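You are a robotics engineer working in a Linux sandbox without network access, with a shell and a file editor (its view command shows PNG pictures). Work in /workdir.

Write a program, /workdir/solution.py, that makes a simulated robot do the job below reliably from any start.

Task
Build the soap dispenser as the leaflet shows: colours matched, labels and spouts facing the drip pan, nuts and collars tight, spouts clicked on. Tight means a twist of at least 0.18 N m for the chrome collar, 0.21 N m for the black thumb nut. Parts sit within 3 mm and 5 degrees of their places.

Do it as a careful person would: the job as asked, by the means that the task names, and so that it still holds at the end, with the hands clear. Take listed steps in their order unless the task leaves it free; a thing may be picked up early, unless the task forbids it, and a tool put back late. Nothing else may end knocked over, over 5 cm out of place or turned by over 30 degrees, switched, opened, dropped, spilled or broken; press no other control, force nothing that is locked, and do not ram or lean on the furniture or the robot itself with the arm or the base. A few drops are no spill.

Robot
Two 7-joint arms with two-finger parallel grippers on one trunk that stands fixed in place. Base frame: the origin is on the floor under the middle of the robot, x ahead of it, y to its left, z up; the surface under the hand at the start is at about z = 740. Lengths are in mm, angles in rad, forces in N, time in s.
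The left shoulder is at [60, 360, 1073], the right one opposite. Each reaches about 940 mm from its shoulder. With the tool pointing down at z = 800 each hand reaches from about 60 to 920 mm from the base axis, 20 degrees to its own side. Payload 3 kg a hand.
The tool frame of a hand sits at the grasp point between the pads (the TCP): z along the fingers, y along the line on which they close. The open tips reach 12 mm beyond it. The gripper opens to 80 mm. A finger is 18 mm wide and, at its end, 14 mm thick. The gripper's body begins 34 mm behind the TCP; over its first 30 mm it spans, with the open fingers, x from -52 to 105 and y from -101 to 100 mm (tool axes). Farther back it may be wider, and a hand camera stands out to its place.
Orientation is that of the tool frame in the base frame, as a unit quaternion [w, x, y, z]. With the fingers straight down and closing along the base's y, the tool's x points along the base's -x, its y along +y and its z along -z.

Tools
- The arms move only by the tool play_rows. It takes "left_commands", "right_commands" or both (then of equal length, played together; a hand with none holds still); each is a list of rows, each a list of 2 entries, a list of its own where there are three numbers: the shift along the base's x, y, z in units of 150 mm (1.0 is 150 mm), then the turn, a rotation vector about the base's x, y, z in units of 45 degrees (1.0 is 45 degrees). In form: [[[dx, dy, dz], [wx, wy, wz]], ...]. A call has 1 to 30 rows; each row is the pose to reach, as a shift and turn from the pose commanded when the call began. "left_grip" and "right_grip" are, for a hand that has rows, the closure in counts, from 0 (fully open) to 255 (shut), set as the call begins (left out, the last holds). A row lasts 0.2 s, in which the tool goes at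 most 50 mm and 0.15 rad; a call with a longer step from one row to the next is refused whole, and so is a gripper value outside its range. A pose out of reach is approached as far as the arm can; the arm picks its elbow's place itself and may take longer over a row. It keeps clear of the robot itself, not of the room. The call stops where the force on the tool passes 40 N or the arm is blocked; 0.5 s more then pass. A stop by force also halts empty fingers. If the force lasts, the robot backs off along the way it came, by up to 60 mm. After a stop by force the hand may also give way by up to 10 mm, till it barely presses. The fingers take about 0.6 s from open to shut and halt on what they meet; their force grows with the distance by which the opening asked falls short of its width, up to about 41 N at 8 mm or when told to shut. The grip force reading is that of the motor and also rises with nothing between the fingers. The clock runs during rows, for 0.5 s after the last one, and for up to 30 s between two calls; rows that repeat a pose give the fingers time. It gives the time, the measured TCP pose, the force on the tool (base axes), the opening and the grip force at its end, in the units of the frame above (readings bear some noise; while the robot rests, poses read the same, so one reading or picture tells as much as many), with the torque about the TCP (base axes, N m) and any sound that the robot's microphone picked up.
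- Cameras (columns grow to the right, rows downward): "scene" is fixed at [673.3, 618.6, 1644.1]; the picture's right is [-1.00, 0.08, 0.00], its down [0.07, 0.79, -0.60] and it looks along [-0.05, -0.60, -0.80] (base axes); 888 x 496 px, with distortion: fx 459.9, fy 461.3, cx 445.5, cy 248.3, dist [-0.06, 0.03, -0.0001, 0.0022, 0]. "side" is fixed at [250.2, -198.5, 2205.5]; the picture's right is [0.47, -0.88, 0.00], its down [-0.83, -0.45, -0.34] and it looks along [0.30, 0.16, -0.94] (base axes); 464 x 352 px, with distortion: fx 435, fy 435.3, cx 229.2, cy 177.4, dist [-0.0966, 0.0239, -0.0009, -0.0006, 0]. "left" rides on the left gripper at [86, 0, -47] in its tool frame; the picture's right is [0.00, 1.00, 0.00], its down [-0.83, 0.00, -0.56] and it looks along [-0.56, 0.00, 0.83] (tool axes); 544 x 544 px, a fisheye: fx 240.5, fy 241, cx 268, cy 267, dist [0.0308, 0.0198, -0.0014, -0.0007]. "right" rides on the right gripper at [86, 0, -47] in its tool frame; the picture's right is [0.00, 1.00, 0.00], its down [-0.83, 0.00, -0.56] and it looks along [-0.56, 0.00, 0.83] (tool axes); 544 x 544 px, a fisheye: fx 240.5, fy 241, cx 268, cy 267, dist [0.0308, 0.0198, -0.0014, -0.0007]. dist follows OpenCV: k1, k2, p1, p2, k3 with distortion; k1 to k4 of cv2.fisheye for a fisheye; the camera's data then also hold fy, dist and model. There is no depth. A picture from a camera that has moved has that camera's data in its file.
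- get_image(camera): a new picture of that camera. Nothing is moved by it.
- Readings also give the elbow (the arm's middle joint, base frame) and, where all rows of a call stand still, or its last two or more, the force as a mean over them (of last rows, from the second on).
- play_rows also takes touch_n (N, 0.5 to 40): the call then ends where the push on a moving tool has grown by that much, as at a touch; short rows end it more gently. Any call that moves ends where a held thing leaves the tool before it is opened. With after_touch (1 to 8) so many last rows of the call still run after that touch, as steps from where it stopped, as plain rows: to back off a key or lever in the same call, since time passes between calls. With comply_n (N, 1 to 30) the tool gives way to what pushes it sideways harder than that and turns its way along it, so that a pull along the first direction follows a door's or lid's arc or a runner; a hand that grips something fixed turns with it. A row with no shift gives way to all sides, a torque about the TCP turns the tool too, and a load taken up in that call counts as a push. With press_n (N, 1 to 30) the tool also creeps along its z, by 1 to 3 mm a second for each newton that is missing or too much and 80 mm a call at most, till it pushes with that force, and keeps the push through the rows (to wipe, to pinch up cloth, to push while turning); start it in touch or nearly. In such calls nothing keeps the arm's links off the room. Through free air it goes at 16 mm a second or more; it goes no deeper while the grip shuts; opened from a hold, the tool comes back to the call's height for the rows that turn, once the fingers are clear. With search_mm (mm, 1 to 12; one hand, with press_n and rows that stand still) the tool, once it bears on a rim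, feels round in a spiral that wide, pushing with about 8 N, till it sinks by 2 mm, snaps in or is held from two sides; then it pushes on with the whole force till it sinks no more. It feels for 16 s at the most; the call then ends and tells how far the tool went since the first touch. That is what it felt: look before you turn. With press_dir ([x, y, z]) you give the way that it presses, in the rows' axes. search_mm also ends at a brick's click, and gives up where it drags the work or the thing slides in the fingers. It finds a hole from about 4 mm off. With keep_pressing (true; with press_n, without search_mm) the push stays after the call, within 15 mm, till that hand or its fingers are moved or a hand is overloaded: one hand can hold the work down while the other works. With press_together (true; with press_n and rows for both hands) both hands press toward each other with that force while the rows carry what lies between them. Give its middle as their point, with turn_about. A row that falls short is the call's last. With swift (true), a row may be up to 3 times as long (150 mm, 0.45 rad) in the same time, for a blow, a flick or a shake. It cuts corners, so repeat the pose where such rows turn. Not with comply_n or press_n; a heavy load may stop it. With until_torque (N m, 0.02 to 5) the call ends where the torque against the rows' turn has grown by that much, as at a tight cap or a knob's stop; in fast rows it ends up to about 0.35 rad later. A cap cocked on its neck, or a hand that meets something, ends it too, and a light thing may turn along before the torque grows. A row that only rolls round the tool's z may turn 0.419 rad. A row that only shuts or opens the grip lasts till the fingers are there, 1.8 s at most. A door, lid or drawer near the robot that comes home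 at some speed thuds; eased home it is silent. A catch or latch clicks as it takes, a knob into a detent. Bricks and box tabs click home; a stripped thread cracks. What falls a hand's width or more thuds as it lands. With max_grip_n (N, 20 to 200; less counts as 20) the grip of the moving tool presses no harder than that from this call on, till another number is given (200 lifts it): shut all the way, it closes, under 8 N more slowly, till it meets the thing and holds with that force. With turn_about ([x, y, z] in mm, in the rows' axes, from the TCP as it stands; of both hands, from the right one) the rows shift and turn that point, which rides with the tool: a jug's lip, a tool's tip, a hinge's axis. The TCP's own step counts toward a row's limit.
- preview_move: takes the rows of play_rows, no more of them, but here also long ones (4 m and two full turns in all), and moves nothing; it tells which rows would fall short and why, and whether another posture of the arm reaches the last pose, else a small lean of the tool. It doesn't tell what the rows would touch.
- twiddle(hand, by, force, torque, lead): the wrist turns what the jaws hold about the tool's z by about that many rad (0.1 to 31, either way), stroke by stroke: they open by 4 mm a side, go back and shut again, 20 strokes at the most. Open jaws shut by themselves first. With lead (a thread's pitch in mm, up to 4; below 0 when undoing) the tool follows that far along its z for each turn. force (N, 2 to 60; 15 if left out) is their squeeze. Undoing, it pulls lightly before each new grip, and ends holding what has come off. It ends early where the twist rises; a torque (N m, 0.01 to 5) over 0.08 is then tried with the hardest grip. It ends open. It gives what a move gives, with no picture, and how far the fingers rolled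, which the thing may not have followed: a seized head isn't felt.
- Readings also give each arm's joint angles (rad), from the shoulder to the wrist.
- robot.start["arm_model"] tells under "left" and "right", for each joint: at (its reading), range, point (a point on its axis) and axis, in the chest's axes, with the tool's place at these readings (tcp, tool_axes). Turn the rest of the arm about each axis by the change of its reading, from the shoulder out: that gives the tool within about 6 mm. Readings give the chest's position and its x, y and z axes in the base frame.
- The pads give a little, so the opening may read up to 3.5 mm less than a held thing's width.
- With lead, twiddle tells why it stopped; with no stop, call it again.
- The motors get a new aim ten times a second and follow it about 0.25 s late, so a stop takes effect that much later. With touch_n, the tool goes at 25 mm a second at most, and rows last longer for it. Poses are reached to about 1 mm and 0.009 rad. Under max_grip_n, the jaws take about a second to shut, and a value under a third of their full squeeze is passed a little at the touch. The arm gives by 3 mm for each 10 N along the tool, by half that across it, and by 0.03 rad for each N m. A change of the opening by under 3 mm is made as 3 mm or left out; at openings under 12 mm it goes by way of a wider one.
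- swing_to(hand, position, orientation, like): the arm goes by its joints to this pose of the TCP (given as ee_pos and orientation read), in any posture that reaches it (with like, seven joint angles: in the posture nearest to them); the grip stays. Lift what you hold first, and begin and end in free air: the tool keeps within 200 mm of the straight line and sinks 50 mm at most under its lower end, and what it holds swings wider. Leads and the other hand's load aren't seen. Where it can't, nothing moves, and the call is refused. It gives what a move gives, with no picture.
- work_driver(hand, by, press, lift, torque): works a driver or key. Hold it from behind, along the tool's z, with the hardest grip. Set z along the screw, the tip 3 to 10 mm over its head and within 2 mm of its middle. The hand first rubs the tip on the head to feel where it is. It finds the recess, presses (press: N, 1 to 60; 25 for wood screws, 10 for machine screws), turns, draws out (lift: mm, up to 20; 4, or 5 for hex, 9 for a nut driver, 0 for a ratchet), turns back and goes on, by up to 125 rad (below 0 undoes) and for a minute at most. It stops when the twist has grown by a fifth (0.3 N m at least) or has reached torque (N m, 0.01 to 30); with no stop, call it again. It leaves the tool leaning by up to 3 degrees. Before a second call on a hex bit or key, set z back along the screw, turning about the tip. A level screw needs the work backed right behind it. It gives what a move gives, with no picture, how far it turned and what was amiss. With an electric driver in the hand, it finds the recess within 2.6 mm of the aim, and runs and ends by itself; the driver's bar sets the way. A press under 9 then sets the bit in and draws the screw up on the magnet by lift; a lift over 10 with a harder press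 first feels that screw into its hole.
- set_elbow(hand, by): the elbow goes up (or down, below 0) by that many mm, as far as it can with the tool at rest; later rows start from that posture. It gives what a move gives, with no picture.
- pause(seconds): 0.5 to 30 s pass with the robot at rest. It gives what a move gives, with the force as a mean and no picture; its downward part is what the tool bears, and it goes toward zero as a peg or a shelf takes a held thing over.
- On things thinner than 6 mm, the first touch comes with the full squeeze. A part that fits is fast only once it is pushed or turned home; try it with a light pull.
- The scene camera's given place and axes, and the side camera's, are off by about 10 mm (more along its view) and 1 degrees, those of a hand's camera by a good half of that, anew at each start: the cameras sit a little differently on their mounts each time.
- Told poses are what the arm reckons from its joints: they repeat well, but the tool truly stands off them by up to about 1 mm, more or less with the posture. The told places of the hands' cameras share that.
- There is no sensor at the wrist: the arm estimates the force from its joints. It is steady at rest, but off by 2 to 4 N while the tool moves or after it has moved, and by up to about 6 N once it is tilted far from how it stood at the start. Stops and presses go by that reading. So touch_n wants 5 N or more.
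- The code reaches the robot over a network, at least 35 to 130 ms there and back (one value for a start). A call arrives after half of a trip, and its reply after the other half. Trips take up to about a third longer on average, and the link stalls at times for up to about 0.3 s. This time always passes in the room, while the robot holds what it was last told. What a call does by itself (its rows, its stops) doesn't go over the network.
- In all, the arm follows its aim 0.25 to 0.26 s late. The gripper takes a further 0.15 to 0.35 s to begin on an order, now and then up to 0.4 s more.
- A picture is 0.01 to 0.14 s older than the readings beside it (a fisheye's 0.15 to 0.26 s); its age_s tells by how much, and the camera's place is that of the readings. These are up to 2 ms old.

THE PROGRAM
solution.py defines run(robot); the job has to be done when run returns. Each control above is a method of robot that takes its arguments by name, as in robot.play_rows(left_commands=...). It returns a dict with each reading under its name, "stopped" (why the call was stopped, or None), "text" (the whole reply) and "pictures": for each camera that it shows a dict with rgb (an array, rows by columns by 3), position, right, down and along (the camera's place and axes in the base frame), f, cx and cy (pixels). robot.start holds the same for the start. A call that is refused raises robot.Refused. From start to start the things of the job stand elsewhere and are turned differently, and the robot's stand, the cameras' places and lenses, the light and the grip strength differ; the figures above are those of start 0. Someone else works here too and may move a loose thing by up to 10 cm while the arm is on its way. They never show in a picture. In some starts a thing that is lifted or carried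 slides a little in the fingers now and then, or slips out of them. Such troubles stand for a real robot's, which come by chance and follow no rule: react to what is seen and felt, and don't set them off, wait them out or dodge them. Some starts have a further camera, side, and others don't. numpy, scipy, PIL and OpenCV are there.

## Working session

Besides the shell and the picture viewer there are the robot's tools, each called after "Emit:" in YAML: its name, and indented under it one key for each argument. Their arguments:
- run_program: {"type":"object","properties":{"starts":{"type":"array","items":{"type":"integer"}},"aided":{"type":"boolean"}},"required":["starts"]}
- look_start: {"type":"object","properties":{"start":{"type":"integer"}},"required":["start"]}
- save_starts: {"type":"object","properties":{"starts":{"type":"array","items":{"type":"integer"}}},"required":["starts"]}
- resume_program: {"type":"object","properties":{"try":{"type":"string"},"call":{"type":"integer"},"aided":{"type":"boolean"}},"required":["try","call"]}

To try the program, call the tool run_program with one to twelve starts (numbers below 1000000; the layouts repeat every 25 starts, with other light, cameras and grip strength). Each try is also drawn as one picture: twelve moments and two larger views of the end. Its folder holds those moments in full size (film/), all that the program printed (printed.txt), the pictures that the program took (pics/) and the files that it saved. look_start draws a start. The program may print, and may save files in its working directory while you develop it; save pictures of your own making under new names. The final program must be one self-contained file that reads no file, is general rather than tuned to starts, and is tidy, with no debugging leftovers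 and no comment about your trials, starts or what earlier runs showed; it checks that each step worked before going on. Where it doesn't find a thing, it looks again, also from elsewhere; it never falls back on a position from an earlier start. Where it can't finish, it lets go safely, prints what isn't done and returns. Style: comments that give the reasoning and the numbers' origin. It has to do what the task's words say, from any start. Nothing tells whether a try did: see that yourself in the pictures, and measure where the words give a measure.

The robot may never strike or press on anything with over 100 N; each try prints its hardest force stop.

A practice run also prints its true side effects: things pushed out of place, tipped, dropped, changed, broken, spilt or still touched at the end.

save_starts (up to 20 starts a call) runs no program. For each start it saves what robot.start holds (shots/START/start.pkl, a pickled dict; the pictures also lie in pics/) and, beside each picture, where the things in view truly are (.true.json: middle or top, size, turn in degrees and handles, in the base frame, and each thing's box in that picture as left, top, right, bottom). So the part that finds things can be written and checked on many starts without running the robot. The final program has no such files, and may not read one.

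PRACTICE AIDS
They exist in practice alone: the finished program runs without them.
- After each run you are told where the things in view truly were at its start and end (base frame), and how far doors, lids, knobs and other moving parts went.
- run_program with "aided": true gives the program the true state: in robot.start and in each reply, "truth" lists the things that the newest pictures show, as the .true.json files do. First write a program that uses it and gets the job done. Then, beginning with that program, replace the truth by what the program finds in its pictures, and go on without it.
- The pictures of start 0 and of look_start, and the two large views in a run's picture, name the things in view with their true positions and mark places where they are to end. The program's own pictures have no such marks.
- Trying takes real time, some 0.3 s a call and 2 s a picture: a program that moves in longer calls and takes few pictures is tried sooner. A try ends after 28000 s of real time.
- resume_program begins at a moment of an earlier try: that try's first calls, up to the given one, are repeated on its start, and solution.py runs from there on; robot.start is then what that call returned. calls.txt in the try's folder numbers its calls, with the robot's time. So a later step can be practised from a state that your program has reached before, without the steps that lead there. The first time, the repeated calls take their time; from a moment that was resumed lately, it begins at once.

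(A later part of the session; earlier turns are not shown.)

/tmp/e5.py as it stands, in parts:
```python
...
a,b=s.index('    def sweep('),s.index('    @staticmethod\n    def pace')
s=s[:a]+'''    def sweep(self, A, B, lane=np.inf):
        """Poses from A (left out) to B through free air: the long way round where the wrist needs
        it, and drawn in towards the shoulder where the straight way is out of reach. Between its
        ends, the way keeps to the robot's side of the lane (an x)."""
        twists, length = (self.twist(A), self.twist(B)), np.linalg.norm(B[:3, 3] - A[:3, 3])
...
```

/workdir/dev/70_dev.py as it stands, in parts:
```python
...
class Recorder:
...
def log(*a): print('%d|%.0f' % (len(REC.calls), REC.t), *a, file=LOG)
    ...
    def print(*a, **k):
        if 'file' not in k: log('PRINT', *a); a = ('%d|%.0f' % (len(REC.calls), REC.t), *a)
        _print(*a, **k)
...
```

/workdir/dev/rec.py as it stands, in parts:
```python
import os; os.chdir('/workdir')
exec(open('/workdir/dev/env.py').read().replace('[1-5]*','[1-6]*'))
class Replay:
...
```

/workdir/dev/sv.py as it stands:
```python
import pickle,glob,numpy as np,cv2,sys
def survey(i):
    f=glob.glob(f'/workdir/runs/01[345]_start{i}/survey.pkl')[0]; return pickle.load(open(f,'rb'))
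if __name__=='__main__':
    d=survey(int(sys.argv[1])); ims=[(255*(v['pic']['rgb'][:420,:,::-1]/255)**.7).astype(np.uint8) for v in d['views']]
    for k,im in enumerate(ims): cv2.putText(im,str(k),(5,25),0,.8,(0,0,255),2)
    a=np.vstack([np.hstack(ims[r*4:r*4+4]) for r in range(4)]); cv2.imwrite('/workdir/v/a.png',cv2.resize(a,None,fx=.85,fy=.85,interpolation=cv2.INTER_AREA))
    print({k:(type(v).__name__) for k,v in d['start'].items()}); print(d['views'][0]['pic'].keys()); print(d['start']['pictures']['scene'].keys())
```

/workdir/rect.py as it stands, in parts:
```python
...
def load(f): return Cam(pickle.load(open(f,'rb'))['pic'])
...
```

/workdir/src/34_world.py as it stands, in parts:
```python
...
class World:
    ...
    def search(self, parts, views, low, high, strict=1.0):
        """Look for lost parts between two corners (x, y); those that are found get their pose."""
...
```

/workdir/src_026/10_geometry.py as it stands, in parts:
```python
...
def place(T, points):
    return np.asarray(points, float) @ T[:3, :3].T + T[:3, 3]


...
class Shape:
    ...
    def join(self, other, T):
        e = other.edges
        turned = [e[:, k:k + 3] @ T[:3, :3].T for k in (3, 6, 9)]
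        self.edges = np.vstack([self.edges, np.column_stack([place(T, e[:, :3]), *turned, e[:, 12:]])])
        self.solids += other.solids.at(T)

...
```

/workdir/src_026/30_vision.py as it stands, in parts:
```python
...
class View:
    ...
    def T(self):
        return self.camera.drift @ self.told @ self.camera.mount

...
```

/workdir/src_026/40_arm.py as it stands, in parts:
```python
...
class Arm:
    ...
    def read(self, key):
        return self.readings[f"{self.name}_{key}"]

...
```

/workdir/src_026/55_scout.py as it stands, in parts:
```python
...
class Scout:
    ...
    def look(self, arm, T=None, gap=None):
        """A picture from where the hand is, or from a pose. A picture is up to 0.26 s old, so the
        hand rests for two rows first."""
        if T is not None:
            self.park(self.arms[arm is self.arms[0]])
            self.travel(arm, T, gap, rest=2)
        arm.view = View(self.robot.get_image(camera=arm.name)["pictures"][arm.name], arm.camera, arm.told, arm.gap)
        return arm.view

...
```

View /workdir/v/b.png

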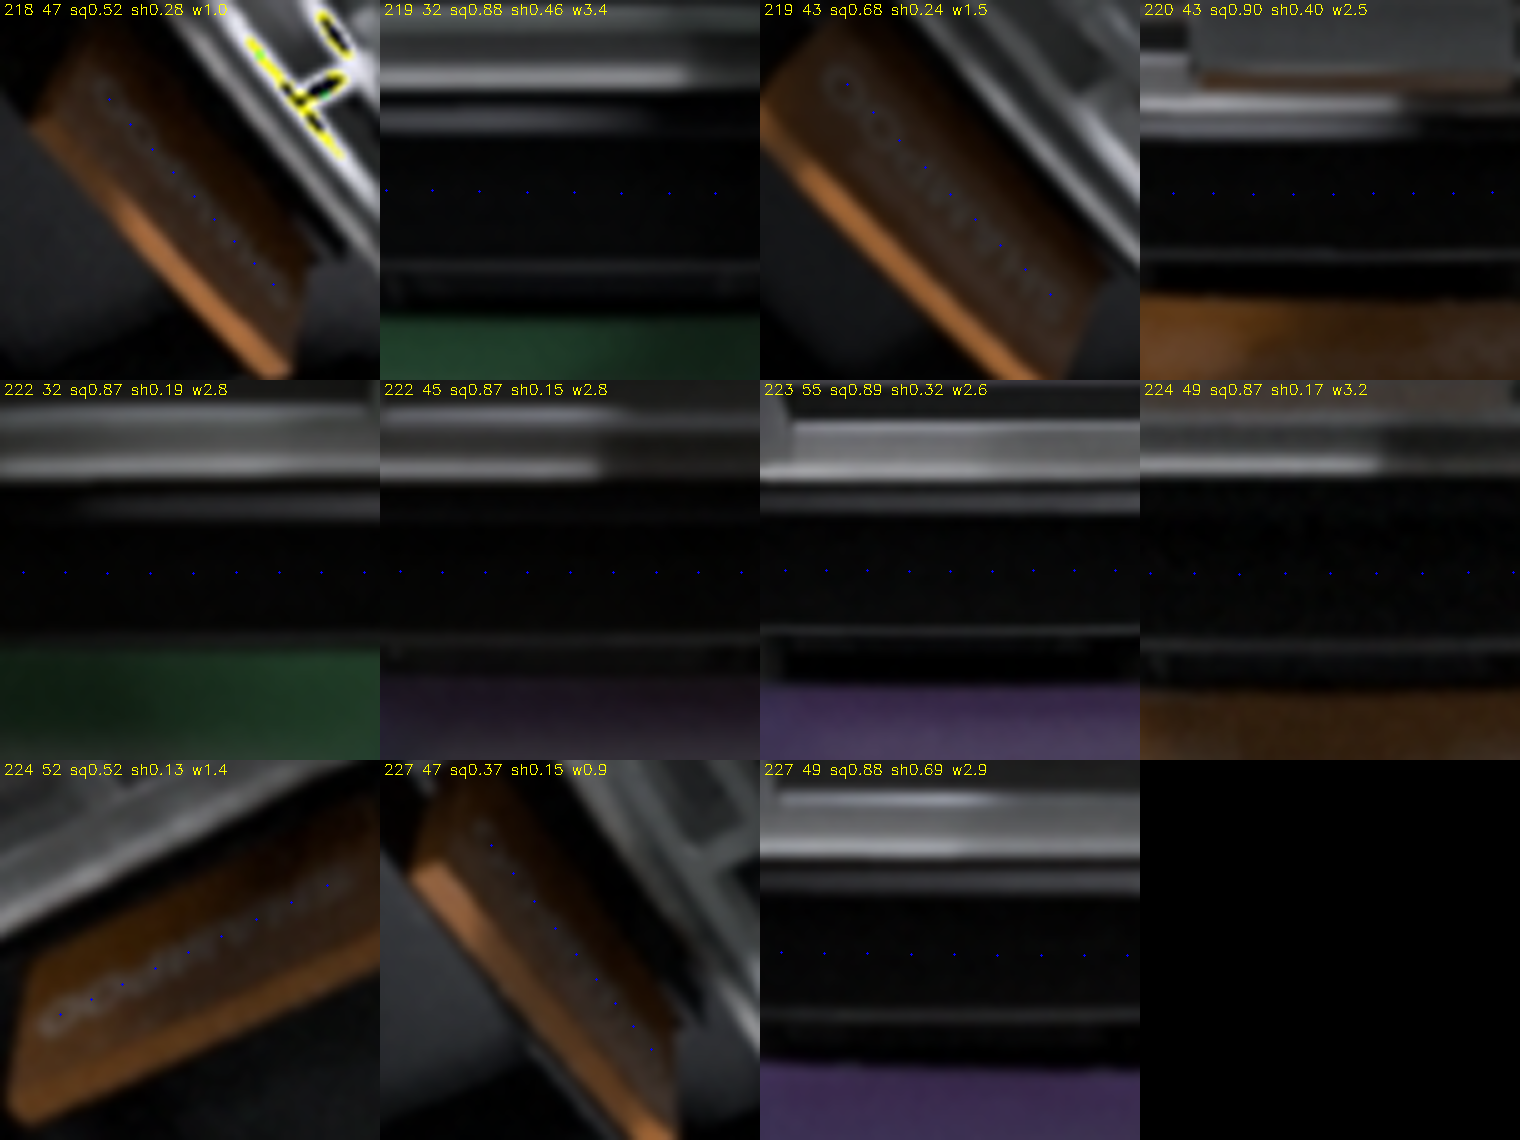

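```bash
cd /workdir && f=runs/028_start221/log.txt; n=$(grep -n "PRINT green spout" $f | cut -d: -f1); sed -n "$((n-75)),$((n))p" $f | grep -v "LABEL\|fit <dictcomp>\|check_hold" | cut -c1-230 | head -40
```

```text
743|1434     r grip 1 782.0,-133.1,875.6 d -0.1,0.1,0.6 a0.0 F -1.4,-0.6,-1.4 Mz0.34 j1.047 q0.6,0.9,-0.4,0.4 g43.5/0  
743|1434 TWIST 240 0
744|1437     r roll 11 782.7,-133.5,877.3 d 0.7,-0.4,-0.1 a0.7 F -0.8,-1.4,-0.8 Mz0.12 j-2.862 q0.1,0.9,0.3,-0.3 g43.5/0  
745|1439     r grip 1 781.9,-133.6,877.4 d -0.8,-0.1,0.1 a0.6 F -1.3,-1.3,-0.4 Mz0.15 j-2.854 q0.1,0.9,0.3,-0.3 g33.2/30  
746|1443     r roll 12 782.1,-133.2,875.5 d 0.2,0.4,-0.1 a0.3 F -0.1,-0.5,-0.9 Mz0.33 j1.038 q0.6,0.9,-0.4,0.4 g33.2/30  
747|1444     r grip 1 782.0,-133.2,875.5 d -0.1,-0.0,0.0 a0.3 F -0.9,-1.8,-1.1 Mz0.24 j1.044 q0.6,0.9,-0.4,0.4 g44.3/0  
747|1444 TWIST 241 0
748|1447     r roll 11 782.5,-133.4,877.6 d 0.5,-0.2,0.3 a0.3 F 0.0,-0.7,-0.2 Mz0.31 j-2.852 q0.1,0.9,0.3,-0.3 g44.3/0  
749|1448     r grip 1 782.5,-133.4,877.6 d 0.0,0.0,0.0 a0.1 F -0.6,-1.0,0.0 Mz0.28 j-2.850 q0.1,0.9,0.3,-0.3 g33.2/30  
750|1451     r roll 12 782.4,-133.2,875.5 d -0.1,0.2,-0.3 a0.5 F -0.8,-1.4,0.7 Mz0.35 j1.044 q0.6,0.9,-0.4,0.4 g33.2/30  
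751|1452     r grip 1 782.5,-133.2,875.6 d 0.1,0.0,0.1 a0.6 F -0.8,-1.5,0.8 Mz0.13 j1.049 q0.6,0.9,-0.4,0.4 g44.3/0  
751|1452 TWIST 240 0
752|1455     r roll 11 782.2,-132.8,876.6 d -0.3,0.4,-0.8 a0.5 F -0.7,-0.3,-0.7 Mz0.30 j-2.854 q0.1,0.9,0.3,-0.3 g44.3/0  
753|1456     r grip 1 782.1,-133.2,877.3 d -0.1,-0.4,0.7 a0.1 F -0.5,0.4,-1.0 Mz0.25 j-2.850 q0.1,0.9,0.3,-0.3 g33.1/30  
754|1457     r roll 12 782.0,-133.4,877.7 d -0.1,-0.2,2.2 a142.7 F -1.7,-1.3,0.6 Mz-0.16 j-2.482 q0.1,0.9,0.2,-0.2 g32.3/30 3 (right hand): the torque grew by the amount asked; the com 
755|1460     r roll 8 781.8,-133.1,877.5 d -0.2,0.3,0.0 a0.9 F 0.3,0.2,-0.2 Mz0.21 j-2.009 q0.2,0.9,0.2,-0.1 g32.9/30  
756|1461     r grip 1 781.8,-133.1,877.5 d 0.0,0.0,0.0 a0.4 F 0.5,0.3,0.1 Mz0.09 j-2.002 q0.2,0.9,0.2,-0.1 g43.9/0  
756|1461 TWIST 52 1
757|1462     r grip 1 781.7,-133.1,877.6 d -0.1,-0.0,0.1 a0.2 F 0.4,0.2,0.2 Mz0.05 j-2.002 q0.2,0.9,0.2,-0.1 g32.7/30  
758|1463     r roll 10 781.9,-133.0,877.6 d 0.2,0.1,1.4 a177.2 F -0.3,0.2,0.8 Mz0.24 j-1.913 q0.2,0.9,0.1,-0.1 g32.7/30 2 (right hand): the torque grew by the amount asked; the com 
759|1465     r roll 8 781.9,-133.3,877.4 d -0.0,-0.3,0.0 a0.8 F -0.5,0.0,-1.0 Mz0.51 j-1.438 q0.3,0.9,0.1,-0.0 g32.5/30  
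760|1466     r grip 1 781.9,-133.3,877.4 d 0.0,0.0,0.0 a0.5 F -0.9,0.3,-0.6 Mz0.17 j-1.429 q0.3,0.9,0.1,-0.0 g43.5/0  
760|1466 TWIST 35 1
761|1468     r grip 1 781.8,-133.2,877.4 d -0.1,0.1,0.0 a0.2 F -0.7,0.3,-0.7 Mz0.15 j-1.429 q0.3,0.9,0.1,-0.0 g32.5/30  
762|1469     r roll 8 781.9,-133.0,877.5 d 0.1,0.2,1.3 a152.2 F 0.6,0.8,0.8 Mz0.18 j-1.410 q0.3,0.9,0.1,-0.0 g32.9/30 2 (right hand): the torque grew by the amount asked; the com 
763|1471     r roll 8 781.8,-133.3,877.4 d -0.1,-0.3,0.1 a0.8 F -1.4,-0.2,0.0 Mz0.75 j-0.935 q0.3,0.9,-0.0,0.0 g32.5/30  
764|1472     r grip 1 781.8,-133.3,877.4 d 0.0,0.0,0.0 a1.0 F -1.5,-0.3,-0.2 Mz0.18 j-0.918 q0.3,0.9,-0.0,0.0 g43.5/0  
764|1472 TWIST 30 1
765|1473     r grip 1 781.7,-133.3,877.4 d -0.1,-0.0,0.0 a0.0 F -1.8,0.0,0.1 Mz0.21 j-0.920 q0.3,0.9,-0.0,0.0 g32.5/30  
766|1474     r roll 7 781.8,-133.3,877.4 d 0.1,0.0,0.9 a121.2 F 0.0,-0.7,-0.2 Mz0.30 j-0.904 q0.3,0.9,-0.0,0.0 g32.9/30 2 (right hand): the torque grew by the amount asked; the com 
767|1476     r roll 8 781.9,-133.3,877.4 d 0.1,0.0,0.2 a1.0 F 0.7,-0.5,0.6 Mz0.58 j-0.429 q0.4,0.9,-0.1,0.1 g32.5/31  
768|1477     r grip 1 781.9,-133.3,877.4 d 0.0,0.0,0.0 a1.0 F 0.5,0.4,0.6 Mz0.18 j-0.414 q0.4,0.9,-0.1,0.1 g43.5/0  
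768|1477 TWIST 30 1
769|1478     r line 3 781.9,-133.2,927.7 d 0.0,0.1,0.3 a0.1 F -1.2,-1.2,0.7 Mz0.22 j-0.408 q0.4,0.8,-0.1,0.1 g43.5/0  
769|1478 PLAN gspout 761.1,-512.8,751.5 t0  right lean 7>7 w24/40 final cost 1.9
770|1483     r travel 17 740.6,-504.6,824.6 d -0.2,0.2,-0.5 a0.3 F -1.8,0.1,0.4 Mz0.31 j-0.003 q0.0,0.9,-0.3,0.3 g39.5/0  
771|1483   fit approach gspout e0.64 d -0.3,-0.2,-0.2 r 0.0,0.0,-0.6  pic 148
772|1484     r line 1 740.6,-505.3,817.0 d -0.0,-0.5,0.1 a0.3 F -0.6,-0.4,0.8 Mz0.52 j-0.003 q0.0,0.9,-0.3,0.3 g39.5/0  
773|1487     r line 12 740.6,-504.6,759.4 d -0.0,0.2,-0.5 a0.3 F -1.3,0.3,0.7 Mz0.31 j-0.003 q0.0,1.0,-0.3,0.3 g39.5/0  
774|1488     r grip 1 740.6,-504.6,759.3 d -0.0,-0.0,-0.1 a0.0 F -1.2,-0.1,0.7 Mz0.30 j-0.003 q0.0,1.0,-0.3,0.3 g23.2/30  
```

```bash
cd /workdir && f=runs/028_start222/log.txt; grep -n "^85[4-9]|\|^86[0-6]|\|^91[7-9]|\|^92[0-6]|" $f | grep -v "LABEL\|fit <dictcomp>\|check_hold" | cut -c1-250
```

```text
1154:854|1724   base check_host e0.61 d -0.4,0.1 r-0.08 783.3,39.5 pic 158
1155:854|1724   fit check_host gflask e0.60 d -0.0,0.8,-0.0 r 0.0,0.0,0.0  pic 158
1156:855|1726     l line 1 783.9,110.5,935.7 d 0.0,-0.4,0.2 a0.4 F -3.1,0.7,0.1 Mz0.01 j-2.227 q0.1,0.8,0.4,-0.4 g23.0/44  
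1157:856|1727     l line 3 784.1,110.7,924.5 d 0.2,-0.2,0.1 a0.5 F -3.2,-1.0,1.1 Mz-0.05 j-2.218 q0.1,0.8,0.3,-0.4 g23.0/44  
1158:857|1729     l line 8 783.9,110.1,921.5 d 0.0,-0.8,18.1 a0.2 F -2.9,-0.6,1.7 Mz-0.04 j-2.218 q0.1,0.8,0.3,-0.4 g23.0/44 4 (left hand): the force on the tool changed by as much as w 
1159:858|1730     l line 7 783.6,110.1,920.8 d -0.3,-0.8,17.4 a0.2 F -3.2,0.5,-0.8 Mz-0.07 j-2.218 q0.1,0.8,0.3,-0.4 g23.0/44 3 (left hand): the force on the tool changed by as much as w 
1160:859|1731     l insert 2 783.1,111.0,924.1 d 0.3,0.1,0.3 a0.3 F -2.0,-1.2,-2.0 Mz-0.01 j-2.225 q0.1,0.8,0.3,-0.4 g23.0/44  
1161:860|1733     l line 7 782.3,111.0,912.7 d -0.5,0.1,9.3 a0.6 F -0.5,-0.2,1.1 Mz0.07 j-2.211 q0.1,0.9,0.3,-0.4 g23.0/44 6 (left hand): the force on the tool changed by as much as w 
1162:861|1734     l line 4 782.5,111.1,912.5 d -0.3,0.2,9.1 a0.2 F -1.2,-1.2,-1.1 Mz0.05 j-2.217 q0.1,0.8,0.3,-0.4 g23.0/44 4 (left hand): the force on the tool changed by as much as w 
1163:862|1736     l snap 7 782.9,111.1,910.6 d 0.4,0.0,0.2 a0.2 F -0.9,-1.4,2.2 Mz0.09 j-2.217 q0.1,0.8,0.3,-0.4 g23.0/44  
1164:863|1739     l snap 8 782.3,110.9,910.6 d -0.2,-0.2,0.2 a0.2 F -0.6,-1.6,2.9 Mz0.06 j-2.215 q0.1,0.8,0.3,-0.4 g23.0/44  
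1165:864|1740     l line 2 783.6,111.5,938.3 d -0.3,0.6,-1.2 a0.2 F -2.9,-0.9,-1.4 Mz-0.02 j-2.227 q0.1,0.8,0.4,-0.4 g23.0/44  
1166:864|1740 LET_GO 
1167:865|1744     l travel 17 636.6,-77.8,792.8 d 0.3,0.1,0.0 a0.3 F -2.6,0.1,-0.9 Mz0.05 j-0.541 q0.6,1.0,0.1,-0.2 g23.0/44  
1234:917|1866   base check_host e0.66 d 0.6,0.2 r0.06 784.0,39.4 pic 171
1235:917|1866   fit check_host oflask e0.50 d 0.0,0.7,-0.0 r 0.0,-0.0,0.1  pic 171
1236:918|1868     r line 1 781.1,38.0,935.4 d 0.4,-0.2,-0.6 a0.6 F -2.0,-0.9,-1.3 Mz0.02 j-2.815 q0.2,1.0,0.5,-0.6 g22.8/44  
1237:919|1869     r line 3 780.7,38.6,925.7 d 0.0,0.4,0.7 a0.3 F 0.3,-0.3,-1.0 Mz0.13 j-2.800 q0.2,1.0,0.5,-0.6 g22.8/44  
1238:920|1871     r line 8 781.3,37.7,912.5 d 0.6,-0.5,8.5 a0.4 F -1.6,-1.0,-0.8 Mz0.06 j-2.794 q0.2,1.0,0.5,-0.6 g22.8/44 8 (right hand): the force on the tool changed by as much as  
1239:921|1874     r snap 7 780.8,38.0,911.5 d -0.5,0.3,0.5 a0.0 F -2.3,-2.7,2.4 Mz0.11 j-2.793 q0.2,1.0,0.5,-0.6 g22.8/44  
1240:922|1876     r snap 8 781.0,38.0,910.4 d -0.3,0.3,-0.6 a0.0 F -1.1,-2.0,1.7 Mz0.05 j-2.793 q0.2,1.0,0.5,-0.6 g22.8/44  
1241:923|1877     r line 2 780.7,38.0,939.9 d 0.0,-0.2,-0.1 a0.5 F -0.9,-1.3,-0.8 Mz-0.05 j-2.808 q0.2,1.0,0.5,-0.6 g22.8/44  
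1242:923|1877 LET_GO 
1243:924|1878 ELBOW right 0.54>0.36 None
1244:925|1884     r travel 24 694.8,-183.4,793.9 d -0.4,0.7,0.9 a0.7 F 0.5,-1.1,-2.5 Mz0.05 j-0.298 q0.5,0.8,-0.2,0.1 g22.8/44  
```

```bash
cd /workdir && python - <<'EOF'
import pickle,glob
import numpy as np
for run,ks in (('028_start222',(860,861,862,863,864,920,921,922,923)),('028_start221',range(779,787))):
    d=pickle.load(open(f'runs/{run}/rec.pkl','rb'))
    for k in ks:
        n,kw,r=d['calls'][k-1]
        if n!='play_rows': continue
        h='left' if 'left_commands' in kw else 'right'
        print(run,k,[round(x[0][2]*150,1) for x in kw[h+'_commands']],r[h+'_ee_pos'],r.get('heard'),r['stopped'] and r['stopped'][:40],r[h+'_finger_gap'])
EOF
grep -h " snap " runs/02[678]_*/log.txt | awk '{print $3,$4}' | sort | uniq -c; grep -h -A1 " snap " runs/028_start22[0346]/log.txt | cut -c1-200 | head -24
```

```text
028_start222 860 [-3.0, -5.9, -8.9, -11.8, -14.8, -17.7, -20.7] [782.6, 110.8, 912.1] None stopped in row 6 (left hand): the force  23.0
028_start222 861 [-2.3, -4.6, -7.0, -9.3] [782.8, 110.9, 911.9] None stopped in row 4 (left hand): the force  23.0
028_start222 862 [-2.5, -5.0, -7.6, -10.1, -10.1, -6.1, -2.1] [783.2, 110.9, 910.0] None None 23.0
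028_start222 863 [-2.4, -4.9, -7.3, -9.7, -12.2, -12.2, -6.2, -0.2] [782.6, 110.7, 910.0] None None 23.0
028_start222 864 [14.4, 28.9] [783.9, 111.3, 937.7] None None 23.0
028_start222 920 [-2.7, -5.4, -8.1, -10.8, -13.5, -16.3, -19.0, -21.7] [781.0, 38.0, 911.6] None stopped in row 8 (right hand): the force 22.8
028_start222 921 [-2.4, -4.7, -7.1, -9.5, -9.5, -5.5, -1.5] [780.5, 38.3, 910.6] None None 22.8
028_start222 922 [-2.5, -5.0, -7.5, -10.0, -12.5, -12.5, -6.5, -0.5] [780.7, 38.3, 909.5] None None 22.8
028_start222 923 [14.8, 29.6] [780.4, 38.3, 939.0] None None 22.8
028_start221 779 [-3.4, -6.7, -10.1] [780.6, 11.4, 925.7] None None 23.2
028_start221 780 [-2.7, -5.5, -8.2, -11.0, -13.7, -16.5, -19.2, -22.0] [781.3, 11.2, 911.9] None stopped in row 8 (right hand): the force 23.2
028_start221 781 [-2.3, -4.6, -6.9, -9.2, -9.2, -5.2, -1.2] [781.2, 11.1, 910.2] None None 23.2
028_start221 782 [-2.9, -5.7, -8.6, -11.5, -11.5, -5.5, 0.5] [781.4, 11.5, 910.2] None None 23.2
028_start221 783 [14.8, 29.5] [781.2, 11.1, 939.8] None None 23.2
028_start221 784 [-3.0, -23.4, -58.5, -87.6, -123.8, -154.7, -155.0, -154.8, -154.6, -154.0, -154.0, -154.0, -154.4, -154.4, -154.4, -154.4, -154.5, -154.6, -154.8, -154.8, -154.9, -155.1, -155.3, -155.6, -156.0, -156.7, -155.4, -155.4, -155.4] [740.0, -504.7, 784.3] None None 23.2
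028_start221 786 [-2.9] [740.8, -505.7, 781.4] None None 23.2
      9 snap 6
     54 snap 7
      3 snap 8
632|1205     r snap 7 778.6,110.6,912.9 d 0.3,-0.2,0.4 a0.2 F -1.1,0.9,0.7 Mz0.04 j0.438 q0.4,1.1,0.4,-0.5 g22.9/34  snap
633|1206     r grip 1 778.6,111.0,912.0 d -0.0,0.4,-0.9 a0.1 F -1.0,1.4,-1.5 Mz0.03 j0.440 q0.4,1.1,0.4,-0.5 g35.1/0  
--
671|1288     l snap 7 782.9,40.3,910.9 d -0.2,0.4,1.9 a0.0 F -0.9,0.4,3.8 Mz-0.29 j0.667 q0.5,1.0,-0.1,0.1 g22.9/34  snap
672|1289     l grip 1 783.0,40.5,908.7 d 0.1,0.2,-2.2 a0.0 F -1.3,0.5,0.2 Mz0.13 j0.667 q0.5,1.0,-0.1,0.1 g35.9/0  
--
688|1319     r snap 7 782.5,-32.4,909.4 d -0.0,0.2,0.4 a0.2 F -2.3,1.2,0.8 Mz0.02 j0.382 q0.5,1.0,-0.1,0.1 g23.3/34  snap
689|1320     r grip 1 782.5,-32.7,908.2 d -0.0,-0.3,-1.2 a0.1 F -2.2,1.0,-1.5 Mz0.01 j0.384 q0.5,1.1,-0.1,0.1 g35.1/0  
--
828|1662     r snap 7 784.4,-61.6,910.3 d -0.1,0.1,0.0 a0.0 F 0.1,0.9,3.0 Mz-0.08 j0.703 q0.5,1.0,-0.1,0.1 g23.0/23  snap
829|1663     r grip 1 784.4,-61.8,909.9 d -0.0,-0.2,-0.4 a0.0 F 0.4,0.4,2.2 Mz-0.12 j0.703 q0.5,1.0,-0.1,0.1 g35.1/0  
--
686|1353     r snap 6 781.4,61.1,910.5 d 0.1,-0.9,-1.7 a0.4 F -0.7,2.4,0.0 Mz0.24 j0.808 q1.0,1.2,-0.8,0.5 g22.9/40  snap
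687|1354     r grip 1 781.6,60.9,911.8 d 0.2,-0.2,1.3 a1.0 F -1.6,1.0,1.0 Mz0.11 j0.819 q0.9,1.2,-0.8,0.5 g35.9/0  pop
--
723|1409     l snap 7 782.8,61.0,910.0 d 0.1,0.6,-0.1 a0.3 F 0.5,-0.4,0.0 Mz0.15 j0.110 q0.3,1.0,0.2,-0.2 g22.9/40  snap
724|1410     l grip 1 782.8,60.9,909.9 d 0.0,-0.1,-0.1 a0.1 F 0.0,-0.2,-0.4 Mz0.13 j0.110 q0.3,1.0,0.2,-0.2 g35.9/0  
--
680|1324     r snap 7 784.1,-60.9,911.0 d 0.4,0.4,0.6 a0.3 F -0.1,-1.3,1.6 Mz-0.04 j-0.054 q0.5,1.0,-0.3,0.2 g23.1/34  snap
681|1325     r grip 1 783.6,-61.2,909.9 d -0.5,-0.3,-1.1 a0.0 F 0.8,-0.9,-1.8 Mz-0.02 j-0.054 q0.5,1.0,-0.3,0.2 g35.1/0  
```

```bash
cd /workdir && cat > dev/s1.py <<'EOF'
import sys,re,glob
for f in sorted(glob.glob('runs/02[5678]_*/log.txt')):
    L=open(f).read().split('\n')
    for i,l in enumerate(L):
        if re.search(r' [lr] snap ',l) and not re.search(r' [lr] snap ',L[i-1]):
            j=i; heard=''
            while re.search(r' [lr] snap ',L[j]): heard+='|'+L[j].split('/')[-1][2:].strip()[:30]; j+=1
            heard+=' +'+L[j].split('/')[-1][2:].strip()[:12]
            k=i
            while 'PLAN' not in L[k]: k-=1
            plan=' '.join(L[k].split()[2:9])
            ch=[x for x in L[k:i] if 'spout e' in x and 'approach' not in x]
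            best=max(ch,key=lambda x:float(re.search(r' e([-\d.]+) ',x).group(1))) if ch else ''
            prev=L[i-1].split()
            print(f[5:17],l.split()[0],l.split()[1],plan,'| hold',' '.join(best.split()[4:9]),'| d',prev[6],prev[7],l.split()[-2 if 'snap' in l[-8:] else -1],heard)
EOF
python dev/s1.py | grep -v "|snap +$" | cut -c1-220; python dev/s1.py | wc -l;  python dev/s1.py | grep  "|snap +$" | tail -22 | cut -c1-200
```

```text
028_start221 781|1503 r gspout 761.1,-512.8,751.5 t0 right lean 7>7 w24/40 | hold e0.60 d -0.3,-0.0,1.7 r 0.1,5.2,0.1 | d 0.6,0.1,8.2 a0.4 g23.2/30 || +
028_start222 862|1736 l gspout 632.9,-100.8,759.7 t0 left lean 0>0 w24/40 | hold e0.54 d -0.5,1.0,1.9 r -2.0,5.2,-3.1 | d -0.3,0.2,9.1 a0.2 g23.0/44 || +
028_start222 921|1874 r ospout 716.6,-182.4,759.7 t0 right lean 7>7 w24/40 | hold e0.71 d -0.6,0.9,2.3 r -2.2,5.8,-2.9 | d 0.6,-0.5,8.5 a0.4 g22.8/44 || +
028_start224 686|1353 r gspout 797.4,-414.9,758.3 t1 right lean 20>21 w24/40 | hold e0.21 d 0.1,-0.0,0.7 r -0.3,-0.8,0.0 | d 0.2,0.5,6.4 a0.6 g22.9/40 |snap +pop
61
027_start216 699|1342 r ospout 634.5,-92.8,759.6 t0 right lean 0>0 w24/40 | hold e0.59 d 0.4,0.0,-0.5 r 0.8,-2.3,-0.0 | d 1.1,0.3,7.7 a0.4 g23.1/21 |snap +
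027_start216 714|1367 r pspout 729.9,-545.8,751.5 t0 right lean 0>0 w24/40 | hold e0.58 d -0.1,-0.3,1.1 r 0.0,-1.1,0.2 | d 0.8,0.2,8.8 a0.1 g23.4/21 |snap +
027_start217 760|1492 r gspout 835.2,-502.3,751.6 t0 right lean 7>7 w24/40 | hold e0.56 d -1.1,-0.1,2.1 r -0.0,2.7,-0.0 | d -0.1,0.9,8.8 a0.2 g23.1/37 |snap +
027_start217 775|1517 r ospout 750.8,-274.9,759.7 t0 right lean 14>14 w24/40 | hold e0.57 d -0.4,-0.2,0.9 r 0.2,-0.5,0.2 | d 0.1,0.1,8.2 a0.4 g23.1/37 |snap +
028_start218 736|1452 r gspout 651.2,-486.1,759.4 t0 right lean 0>0 w24/40 | hold e0.52 d -0.2,-0.3,1.5 r -0.7,2.0,0.2 | d 0.4,0.5,8.3 a0.4 g23.1/24 |snap +
028_start218 791|1560 r pspout 651.8,45.6,759.6 t0 right lean 0>0 w24/40 | hold e0.50 d -0.5,0.8,2.3 r -2.2,6.0,-2.9 | d -0.3,-0.0,8.1 a0.5 g23.1/25 ||snap +
028_start219 738|1393 r gspout 781.7,-532.9,759.7 t0 right lean 21>21 w24/40 | hold e0.50 d -0.1,-0.2,0.9 r 0.4,-1.1,0.2 | d 0.2,0.2,9.5 a0.6 g22.9/43 |snap +
028_start219 756|1421 r ospout 713.9,-355.8,759.6 t0 right lean 0>0 w24/40 | hold e0.56 d -0.2,1.2,2.9 r 1.2,3.6,-2.8 | d 0.8,0.2,7.9 a0.3 g22.9/42 |snap +
028_start220 632|1205 r gspout 676.1,-370.9,751.5 t0 right lean 21>21 w24/40 | hold e0.65 d -0.6,-0.3,0.4 r 0.4,-1.1,0.1 | d 0.1,0.1,8.8 a0.3 g22.9/34 |snap +
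028_start220 671|1288 l ospout 636.7,55.6,759.7 t0 left lean 0>0 w24/40 | hold e0.59 d 0.0,-1.6,1.4 r -0.0,-0.1,3.3 | d 0.2,-0.6,9.8 a0.3 g22.9/34 |snap +
028_start220 688|1319 r pspout 769.3,-411.5,751.4 t0 right lean 0>0 w24/40 | hold e0.49 d 0.4,-0.2,-0.4 r 0.0,-1.5,0.3 | d -0.1,0.1,8.5 a0.4 g23.3/34 |snap +
028_start221 825|1605 r gspout 760.1,-512.8,751.3 t0 right lean 7>7 w24/40 | hold e0.66 d -0.2,0.7,2.1 r -1.9,5.2,-2.7 | d 0.3,-0.3,8.4 a0.3 g23.2/30 ||snap +
028_start221 869|1693 r ospout 634.1,68.2,759.7 t0 right lean 0>0 w24/40 | hold e0.53 d 0.3,-0.0,0.9 r -0.4,-1.1,-0.1 | d 0.5,0.7,9.4 a0.2 g23.2/30 |snap +
028_start221 885|1721 r pspout 777.1,-372.5,759.6 t0 right lean 21>21 w24/40 | hold e0.42 d 0.9,3.5,-1.0 r 0.1,-2.1,-8.7 | d 0.4,0.2,8.5 a0.4 g23.0/30 |snap +
028_start222 966|1979 r ospout 714.3,-181.9,759.8 t0 right lean 14>14 w24/40 | hold e0.60 d -0.4,-0.1,0.9 r -0.0,1.4,-0.0 | d 0.8,-0.2,8.2 a0.2 g23.0/44 |snap +
028_start222 982|2008 r pspout 852.0,-429.4,751.6 t0 right lean 7>7 w24/40 | hold e0.54 d -0.2,-0.1,0.7 r 0.2,-0.7,0.1 | d 0.4,0.5,8.3 a0.1 g23.0/44 |snap +
028_start223 828|1662 r ospout 707.8,-256.1,759.6 t0 right lean 0>0 w24/40 | hold e0.67 d 0.0,0.3,0.9 r -0.2,-0.5,-0.3 | d -0.0,0.1,8.1 a0.3 g23.0/23 |snap +
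028_start224 723|1409 l gspout 760.3,59.6,902.7 t0 left lean 0>0 w24/40 | hold e0.44 d 0.1,0.2,0.5 r -0.3,-0.8,-0.2 | d 0.1,-0.8,8.0 a0.4 g22.9/40 |snap +
028_start226 680|1324 r ospout 722.5,-260.7,759.9 t0 right lean 0>0 w24/40 | hold e0.53 d 0.1,-0.3,1.1 r -0.2,0.5,0.3 | d -0.2,-0.2,8.8 a0.2 g23.1/34 |snap +
028_start227 671|1360 l gspout 640.9,104.0,759.8 t0 left lean 7>7 w24/40 | hold e0.57 d 0.2,-0.1,0.5 r -0.0,0.4,0.2 | d -0.2,-0.3,8.6 a0.2 g23.0/42 |snap +
028_start227 688|1391 r ospout 749.5,-274.8,759.8 t0 right lean 21>21 w24/40 | hold e0.49 d -0.0,-0.1,-0.2 r 0.6,-1.8,0.1 | d 0.4,-0.1,8.7 a0.6 g22.8/43 |snap +
028_start227 704|1419 r pspout 696.2,-505.8,751.6 t0 right lean 0>0 w24/40 | hold e0.47 d -0.1,-0.0,1.3 r -0.0,2.1,-1.3 | d 0.1,-0.2,9.1 a0.2 g23.0/43 |snap +
```

```bash
cd /workdir && cat dev/t1.py | head -30; ls runs | grep -c start; ls runs/025_*/ runs/022_*/ | head -20; grep -n "fits\b\|FITS" dev/70_dev.py | head
```

```text
import re,glob,sys,numpy as np
for f in sorted(sum((glob.glob(f'runs/{p}_*/log.txt') for p in sys.argv[1:]),[])):
    L=open(f).read().split('\n'); out=[]
    for i,l in enumerate(L):
        if 'base check_host' in l and 'tile' in L[i-1]:
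            fits=[x.split() for x in L[i-5:i] if 'check_hold' in x]
            if not fits: continue
            b=max(range(len(fits)),key=lambda k:float(fits[k][4][1:])-0.04*(k>0)); F=fits[b]
            s='%s h%s/%s'%(F[3][0],F[6].split(',')[0],F[8].split(',')[1])+('' if len(F)<12 or F[9]!='tru' else ' t'+F[10].split(',')[0])
            aim=None; n=0
            for x in L[i+1:i+70]:
                w=x.split()
                if 'fit verify' in x: 
                    s+=' e'+w[4][1:]
                    continue
                if 'PLAN' in x or 'PRINT' in x or 'MEASURE' in x: 
                    if 'PLAN' not in x: s+=' !'
                    break
                if len(w)>6 and w[1] in 'lr' and w[5]=='d':
                    p=np.array(w[4].split(','),float); d=np.array(w[6].split(','),float)
                    if aim is None: aim=p-d
                    if w[2]=='feel' or ('sank' in x): s+=' FEEL %.1f,%.1f'%tuple((p-aim)[:2])
            out.append(s)
    print(f[5:-8].replace('_start',':'),' | '.join(out))
115
runs/022_start0/:
cal.pkl
calls.txt
film
film.png
log.txt
pics
printed.txt
rec.pkl
solution.py

runs/022_start10/:
cal.pkl
calls.txt
film
film.png
log.txt
pics
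printed.txt
rec.pkl
18:            if len(s.calls) % 100 == 0: pickle.dump(dict(start=dict(s.start), calls=s.calls, fits=FITS), open('rec.pkl', 'wb'))
39:        FITS.append((caller, w.parts.index(p), REC.npic - 1, T, r[1], r[0], [q.T for q in w.parts]))
40:FITS = []
78:        pickle.dump(dict(start=dict(robot.start), calls=REC.calls, fits=FITS), open('rec.pkl', 'wb'))
```

```bash
cd /workdir && sed -n 24,40p dev/70_dev.py | cut -c1-260; grep -h "spout e.*tru" runs/025_start1[02]*/log.txt | grep -v approach | head -5 | cut -c1-170
```

```text
def short(p): return ((p.tone or '')[:1] if p.tone in POCKETS else '') + p.kind.name
def terr(p, T):
    m = place(T, p.kind.middle); c = [np.array(t['centre']) - m for t in REC.truth if p.kind.name in t['name'] and (p.tone not in POCKETS or p.tone in t['name'])]
    return 'tru ' + f1(min(c, key=np.linalg.norm)) if c else ''
def wrap_(cls, name, after=None, before=None):
    f = getattr(cls, name)
    def g(*a, **k):
        caller = sys._getframe(1).f_code.co_name; b = before(caller, *a, **k) if before else None
        r = f(*a, **k)
        if after: after(caller, b, r, *a, **k)
        return r
    setattr(cls, name, g)
def a_refine(caller, b, r, w, p, T, views, doubt, *a, **k):
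    if caller not in ('refine_resting', 'caught', 'refine_swivelled', '<dictcomp>'):
        log('  fit', caller, short(p), 'e%.2f' % r[0], 'd', f1(place(r[1], p.kind.middle) - place(T, p.kind.middle)), 'r', f1(np.degrees(rotation_vector(r[1] @ inverse(T)))), terr(p, r[1]), 'pic', REC.npic - 1)
        FITS.append((caller, w.parts.index(p), REC.npic - 1, T, r[1], r[0], [q.T for q in w.parts]))
FITS = []
310|612   fit confirm ospout e0.79 d 0.5,-0.4,-0.0 r 0.0,-0.0,-0.9 tru -0.8,0.8,-0.7 pic 72
360|719   fit confirm ospout e0.79 d 0.6,0.1,-0.0 r 0.0,-0.0,-0.2 tru -0.9,0.4,-0.7 pic 84
235|497   fit confirm ospout e0.81 d 0.4,0.4,0.1 r -0.0,0.0,-0.1 tru 0.5,-0.1,-0.8 pic 58
251|543   fit check_hold ospout e0.71 d -0.2,-0.4,0.3 r -1.4,2.4,-0.3 tru 0.9,-0.5,-0.2 pic 63
251|543   fit check_hold ospout e0.68 d 1.0,0.3,4.5 r 1.9,-3.3,-0.3 tru -0.3,-1.2,-0.4 pic 63
```

```bash
cd /workdir && cat > dev/h9.py <<'EOF'
exec(open('/workdir/dev/env.py').read().replace('[1-5]*','[1-6]*'))
import sys,collections
W=World(); stats=collections.defaultdict(list)
for f in sorted(glob.glob('runs/01[789]_*/rec.pkl')+glob.glob('runs/02[0-5]_*/rec.pkl')):
    try: d=pickle.load(open(f,'rb'))
    except Exception as e: continue
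    pics=[c[2] for c in d['calls'] if c[0]=='get_image']
    groups=collections.defaultdict(list)
    for x in d.get('fits',[]):
        if x[0]=='check_hold': groups[x[1],x[2]].append(x)
    for (pi,n),g in groups.items():
        p=W.parts[pi]; T0=g[0][3]
        if n>=len(pics) or not isinstance(pics[n],dict): continue
        tr=[t for t in pics[n].get('truth') or [] if p.kind.name in t['name'] and np.linalg.norm(np.array(t['centre'])-place(T0,p.kind.middle))<22]
        if not tr or T0[2,2]<0.998: continue
        t=tr[0]; b=max(g,key=lambda x:x[5]-0.04*(x is not g[0])); tilt=lambda T:np.degrees(np.arccos(min(1,T[2,2])))
        stats[p.kind.name].append((f[5:17],n,t['tilt'],tilt(b[4]),*(np.array(t['centre'])-place(T0,p.kind.middle)),*(place(b[4],p.kind.middle)-place(T0,p.kind.middle)),b[5]))
for k,v in stats.items():
    a=np.array([x[2:] for x in v],float); print(k,len(v),'true tilt pct',np.percentile(a[:,0],[50,90,100]).round(1),'fit tilt',np.percentile(a[:,1],[50,90,100]).round(1))
    for x in v:
        if x[2]>2.5 or x[3]>3.5 or abs(x[6])>2.5: print('   ',x[0],x[1],'tilt true %.1f fit %.1f'%x[2:4],'shift true %.1f,%.1f,%.1f fit %.1f,%.1f,%.1f e%.2f'%x[4:])
EOF
python dev/h9.py 2>&1 | cut -c1-140 | head -90
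```

```text
pan 112 true tilt pct [0. 1. 4.] fit tilt [0.3 0.6 3.3]
    022_start12/ 104 tilt true 4.0 fit 3.3 shift true -0.3,-0.6,-4.0 fit 0.2,-0.3,-2.2 e0.85
grid 44 true tilt pct [0. 2. 3.] fit tilt [0.4 1.4 2.9]
    023_start2/r 84 tilt true 0.0 fit 0.4 shift true 0.9,0.5,-3.2 fit 0.1,0.2,-2.9 e0.75
    024_start120 53 tilt true 3.0 fit 1.7 shift true 1.0,-0.3,-3.7 fit 0.3,-0.2,-1.6 e0.76
    024_start120 54 tilt true 2.0 fit 1.8 shift true 0.2,-0.5,-3.5 fit 0.1,0.1,-1.9 e0.76
    024_start120 63 tilt true 3.0 fit 2.9 shift true -0.8,0.5,-1.9 fit -0.0,0.2,-1.3 e0.64
tile 81 true tilt pct [0. 1. 2.] fit tilt [1.3 3.9 8.2]
    019_start19/ 34 tilt true 0.0 fit 5.7 shift true 0.1,-0.0,0.7 fit 0.1,-0.0,0.1 e0.82
    019_start19/ 42 tilt true 0.0 fit 5.4 shift true 0.1,-0.7,0.5 fit 0.2,-0.1,0.5 e0.86
    022_start12/ 125 tilt true 0.0 fit 0.2 shift true 0.2,-0.5,-2.6 fit -0.0,0.0,-1.6 e0.67
    022_start15/ 43 tilt true 1.0 fit 1.7 shift true 1.8,0.4,-3.4 fit 0.7,0.3,-2.1 e0.88
    022_start21/ 32 tilt true 0.0 fit 8.2 shift true -0.2,-0.2,0.5 fit -2.8,0.0,0.4 e0.35
    022_start22/ 36 tilt true 1.0 fit 3.6 shift true 1.1,0.6,-2.4 fit 1.1,0.2,-2.9 e0.75
    022_start22/ 48 tilt true 0.0 fit 5.7 shift true 0.6,0.3,-3.0 fit -1.8,0.0,-1.3 e0.30
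    022_start4/r 42 tilt true 0.0 fit 4.5 shift true -0.4,-0.5,0.2 fit 1.2,0.0,0.1 e0.79
    024_start101 243 tilt true 1.0 fit 4.7 shift true 0.0,-0.0,1.3 fit -1.5,0.0,-4.9 e0.70
    024_start102 47 tilt true 0.0 fit 4.0 shift true 1.5,0.2,-0.1 fit 1.2,0.0,0.4 e0.75
    024_start105 38 tilt true 2.0 fit 3.8 shift true 0.4,0.1,0.7 fit 1.2,0.1,1.3 e0.68
    024_start108 54 tilt true 0.0 fit 3.9 shift true 0.8,-0.5,-0.3 fit 1.2,0.1,0.5 e0.88
    025_start135 27 tilt true 1.0 fit 3.7 shift true 0.3,-0.2,-0.4 fit 1.2,-0.0,-0.2 e0.88
    025_start139 20 tilt true 0.0 fit 4.2 shift true 0.7,-0.1,-0.1 fit 1.3,-0.1,0.4 e0.91
bar 44 true tilt pct [  0.    1.7 180. ] fit tilt [0.4 1.3 8.4]
    017_start3/r 46 tilt true 17.0 fit 1.2 shift true 0.4,-1.9,5.8 fit -0.0,-0.4,0.6 e0.27
    022_start15/ 51 tilt true 7.0 fit 0.8 shift true 0.2,0.4,-5.0 fit -0.2,0.3,-2.9 e0.37
    022_start21/ 45 tilt true 3.0 fit 3.2 shift true 0.1,0.1,-1.9 fit 0.1,0.3,-1.3 e0.84
    022_start4/r 101 tilt true 180.0 fit 0.3 shift true 0.2,-0.3,-0.0 fit 0.0,-0.6,0.8 e0.70
    022_start9/r 43 tilt true 0.0 fit 8.4 shift true -0.5,-0.3,0.2 fit -0.7,0.1,1.2 e0.81
    024_start120 107 tilt true 0.0 fit 4.3 shift true 0.0,0.4,0.3 fit -1.0,0.1,1.9 e0.74
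flask 137 true tilt pct [0. 1. 3.] fit tilt [0.5 1.8 3.8]
    017_start2/r 55 tilt true 0.0 fit 1.2 shift true -0.0,0.3,-8.9 fit -0.1,-0.7,-0.9 e0.29
    017_start2/r 60 tilt true 0.0 fit 0.4 shift true 0.5,-0.0,-10.7 fit -0.1,-0.7,-1.3 e0.25
    017_start2/r 65 tilt true 0.0 fit 0.4 shift true 0.4,0.6,-10.9 fit -0.1,-0.7,-0.6 e0.27
    017_start2/r 66 tilt true 1.0 fit 1.4 shift true -0.2,0.5,-10.1 fit 1.0,-0.0,-0.6 e0.23
    022_start10/ 63 tilt true 0.0 fit 3.7 shift true -0.9,-0.0,-14.4 fit -2.9,-1.5,-0.0 e0.21
    022_start10/ 64 tilt true 1.0 fit 2.1 shift true -0.1,-1.5,-14.4 fit 0.7,-1.5,-0.7 e0.26
    022_start10/ 73 tilt true 1.0 fit 1.3 shift true -0.3,-1.1,-13.1 fit 1.0,-0.1,-0.0 e0.26
    022_start10/ 74 tilt true 2.0 fit 1.5 shift true -0.7,-1.9,-12.8 fit 0.4,-1.5,-0.5 e0.23
    022_start12/ 150 tilt true 3.0 fit 2.2 shift true -2.1,1.8,-0.9 fit -1.5,1.2,-0.3 e0.78
    022_start21/ 47 tilt true 0.0 fit 1.2 shift true -1.4,0.2,-5.4 fit -0.9,0.6,-0.5 e0.28
    022_start22/ 57 tilt true 1.0 fit 1.8 shift true -0.0,0.1,-12.8 fit -0.1,1.1,-1.8 e0.22
    022_start22/ 58 tilt true 1.0 fit 0.6 shift true 1.0,0.1,-12.8 fit 0.2,0.1,1.9 e0.34
    025_start129 45 tilt true 0.0 fit 0.4 shift true -0.1,0.0,-6.7 fit -0.1,-0.1,-6.7 e0.58
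    025_start129 46 tilt true 0.0 fit 0.3 shift true -0.8,0.4,-6.6 fit 0.2,-0.2,-6.7 e0.64
    025_start131 81 tilt true 3.0 fit 3.8 shift true 2.3,0.9,-7.7 fit 1.3,5.0,-17.5 e0.57
pump 85 true tilt pct [0. 1. 3.] fit tilt [1.1 3.4 5.5]
    024_start108 318 tilt true 2.0 fit 4.1 shift true -3.5,0.5,-0.0 fit -3.9,0.6,1.9 e0.54
    024_start108 319 tilt true 2.0 fit 4.5 shift true -2.9,0.1,-0.4 fit -4.4,0.3,2.3 e0.59
    024_start108 320 tilt true 2.0 fit 4.4 shift true -3.0,0.1,-0.8 fit -4.6,0.0,2.4 e0.64
    024_start108 321 tilt true 2.0 fit 3.9 shift true -3.1,-1.0,0.3 fit -3.7,-1.0,2.0 e0.49
    024_start108 322 tilt true 2.0 fit 4.0 shift true -2.9,0.2,-0.4 fit -3.7,-0.1,1.9 e0.60
    025_start127 77 tilt true 3.0 fit 4.3 shift true -3.4,0.0,-1.5 fit -4.2,-1.8,0.1 e0.48
    025_start128 87 tilt true 1.0 fit 5.5 shift true -0.1,-0.0,-1.4 fit -5.1,-1.1,-0.9 e0.50
    025_start138 122 tilt true 1.0 fit 3.7 shift true -0.6,0.2,-1.4 fit -3.2,1.4,-0.0 e0.46
    025_start142 68 tilt true 1.0 fit 4.9 shift true -0.7,1.6,-2.5 fit -3.9,2.6,-1.4 e0.43
collar 44 true tilt pct [0. 1. 2.] fit tilt [0.4 3.  5.7]
    022_start4/r 139 tilt true 0.0 fit 5.7 shift true 0.4,0.9,-0.0 fit 0.7,-0.3,0.7 e0.49
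spout 46 true tilt pct [0. 1. 6.] fit tilt [ 1.3  3.2 11.9]
    019_start19/ 109 tilt true 1.0 fit 5.6 shift true -0.1,-3.1,0.3 fit 0.0,-0.2,-1.8 e0.60
    022_start22/ 140 tilt true 0.0 fit 5.6 shift true 0.1,-0.1,0.3 fit -0.4,1.0,1.6 e0.75
    022_start4/r 150 tilt true 6.0 fit 11.9 shift true 0.1,-0.9,-6.9 fit -1.2,-0.8,-1.6 e0.22
    024_start102 167 tilt true 0.0 fit 3.5 shift true 0.1,-0.3,0.4 fit -0.5,1.1,2.7 e0.61
    024_start120 285 tilt true 0.0 fit 3.5 shift true 0.0,0.3,-0.0 fit -0.9,0.5,0.2 e0.57
```

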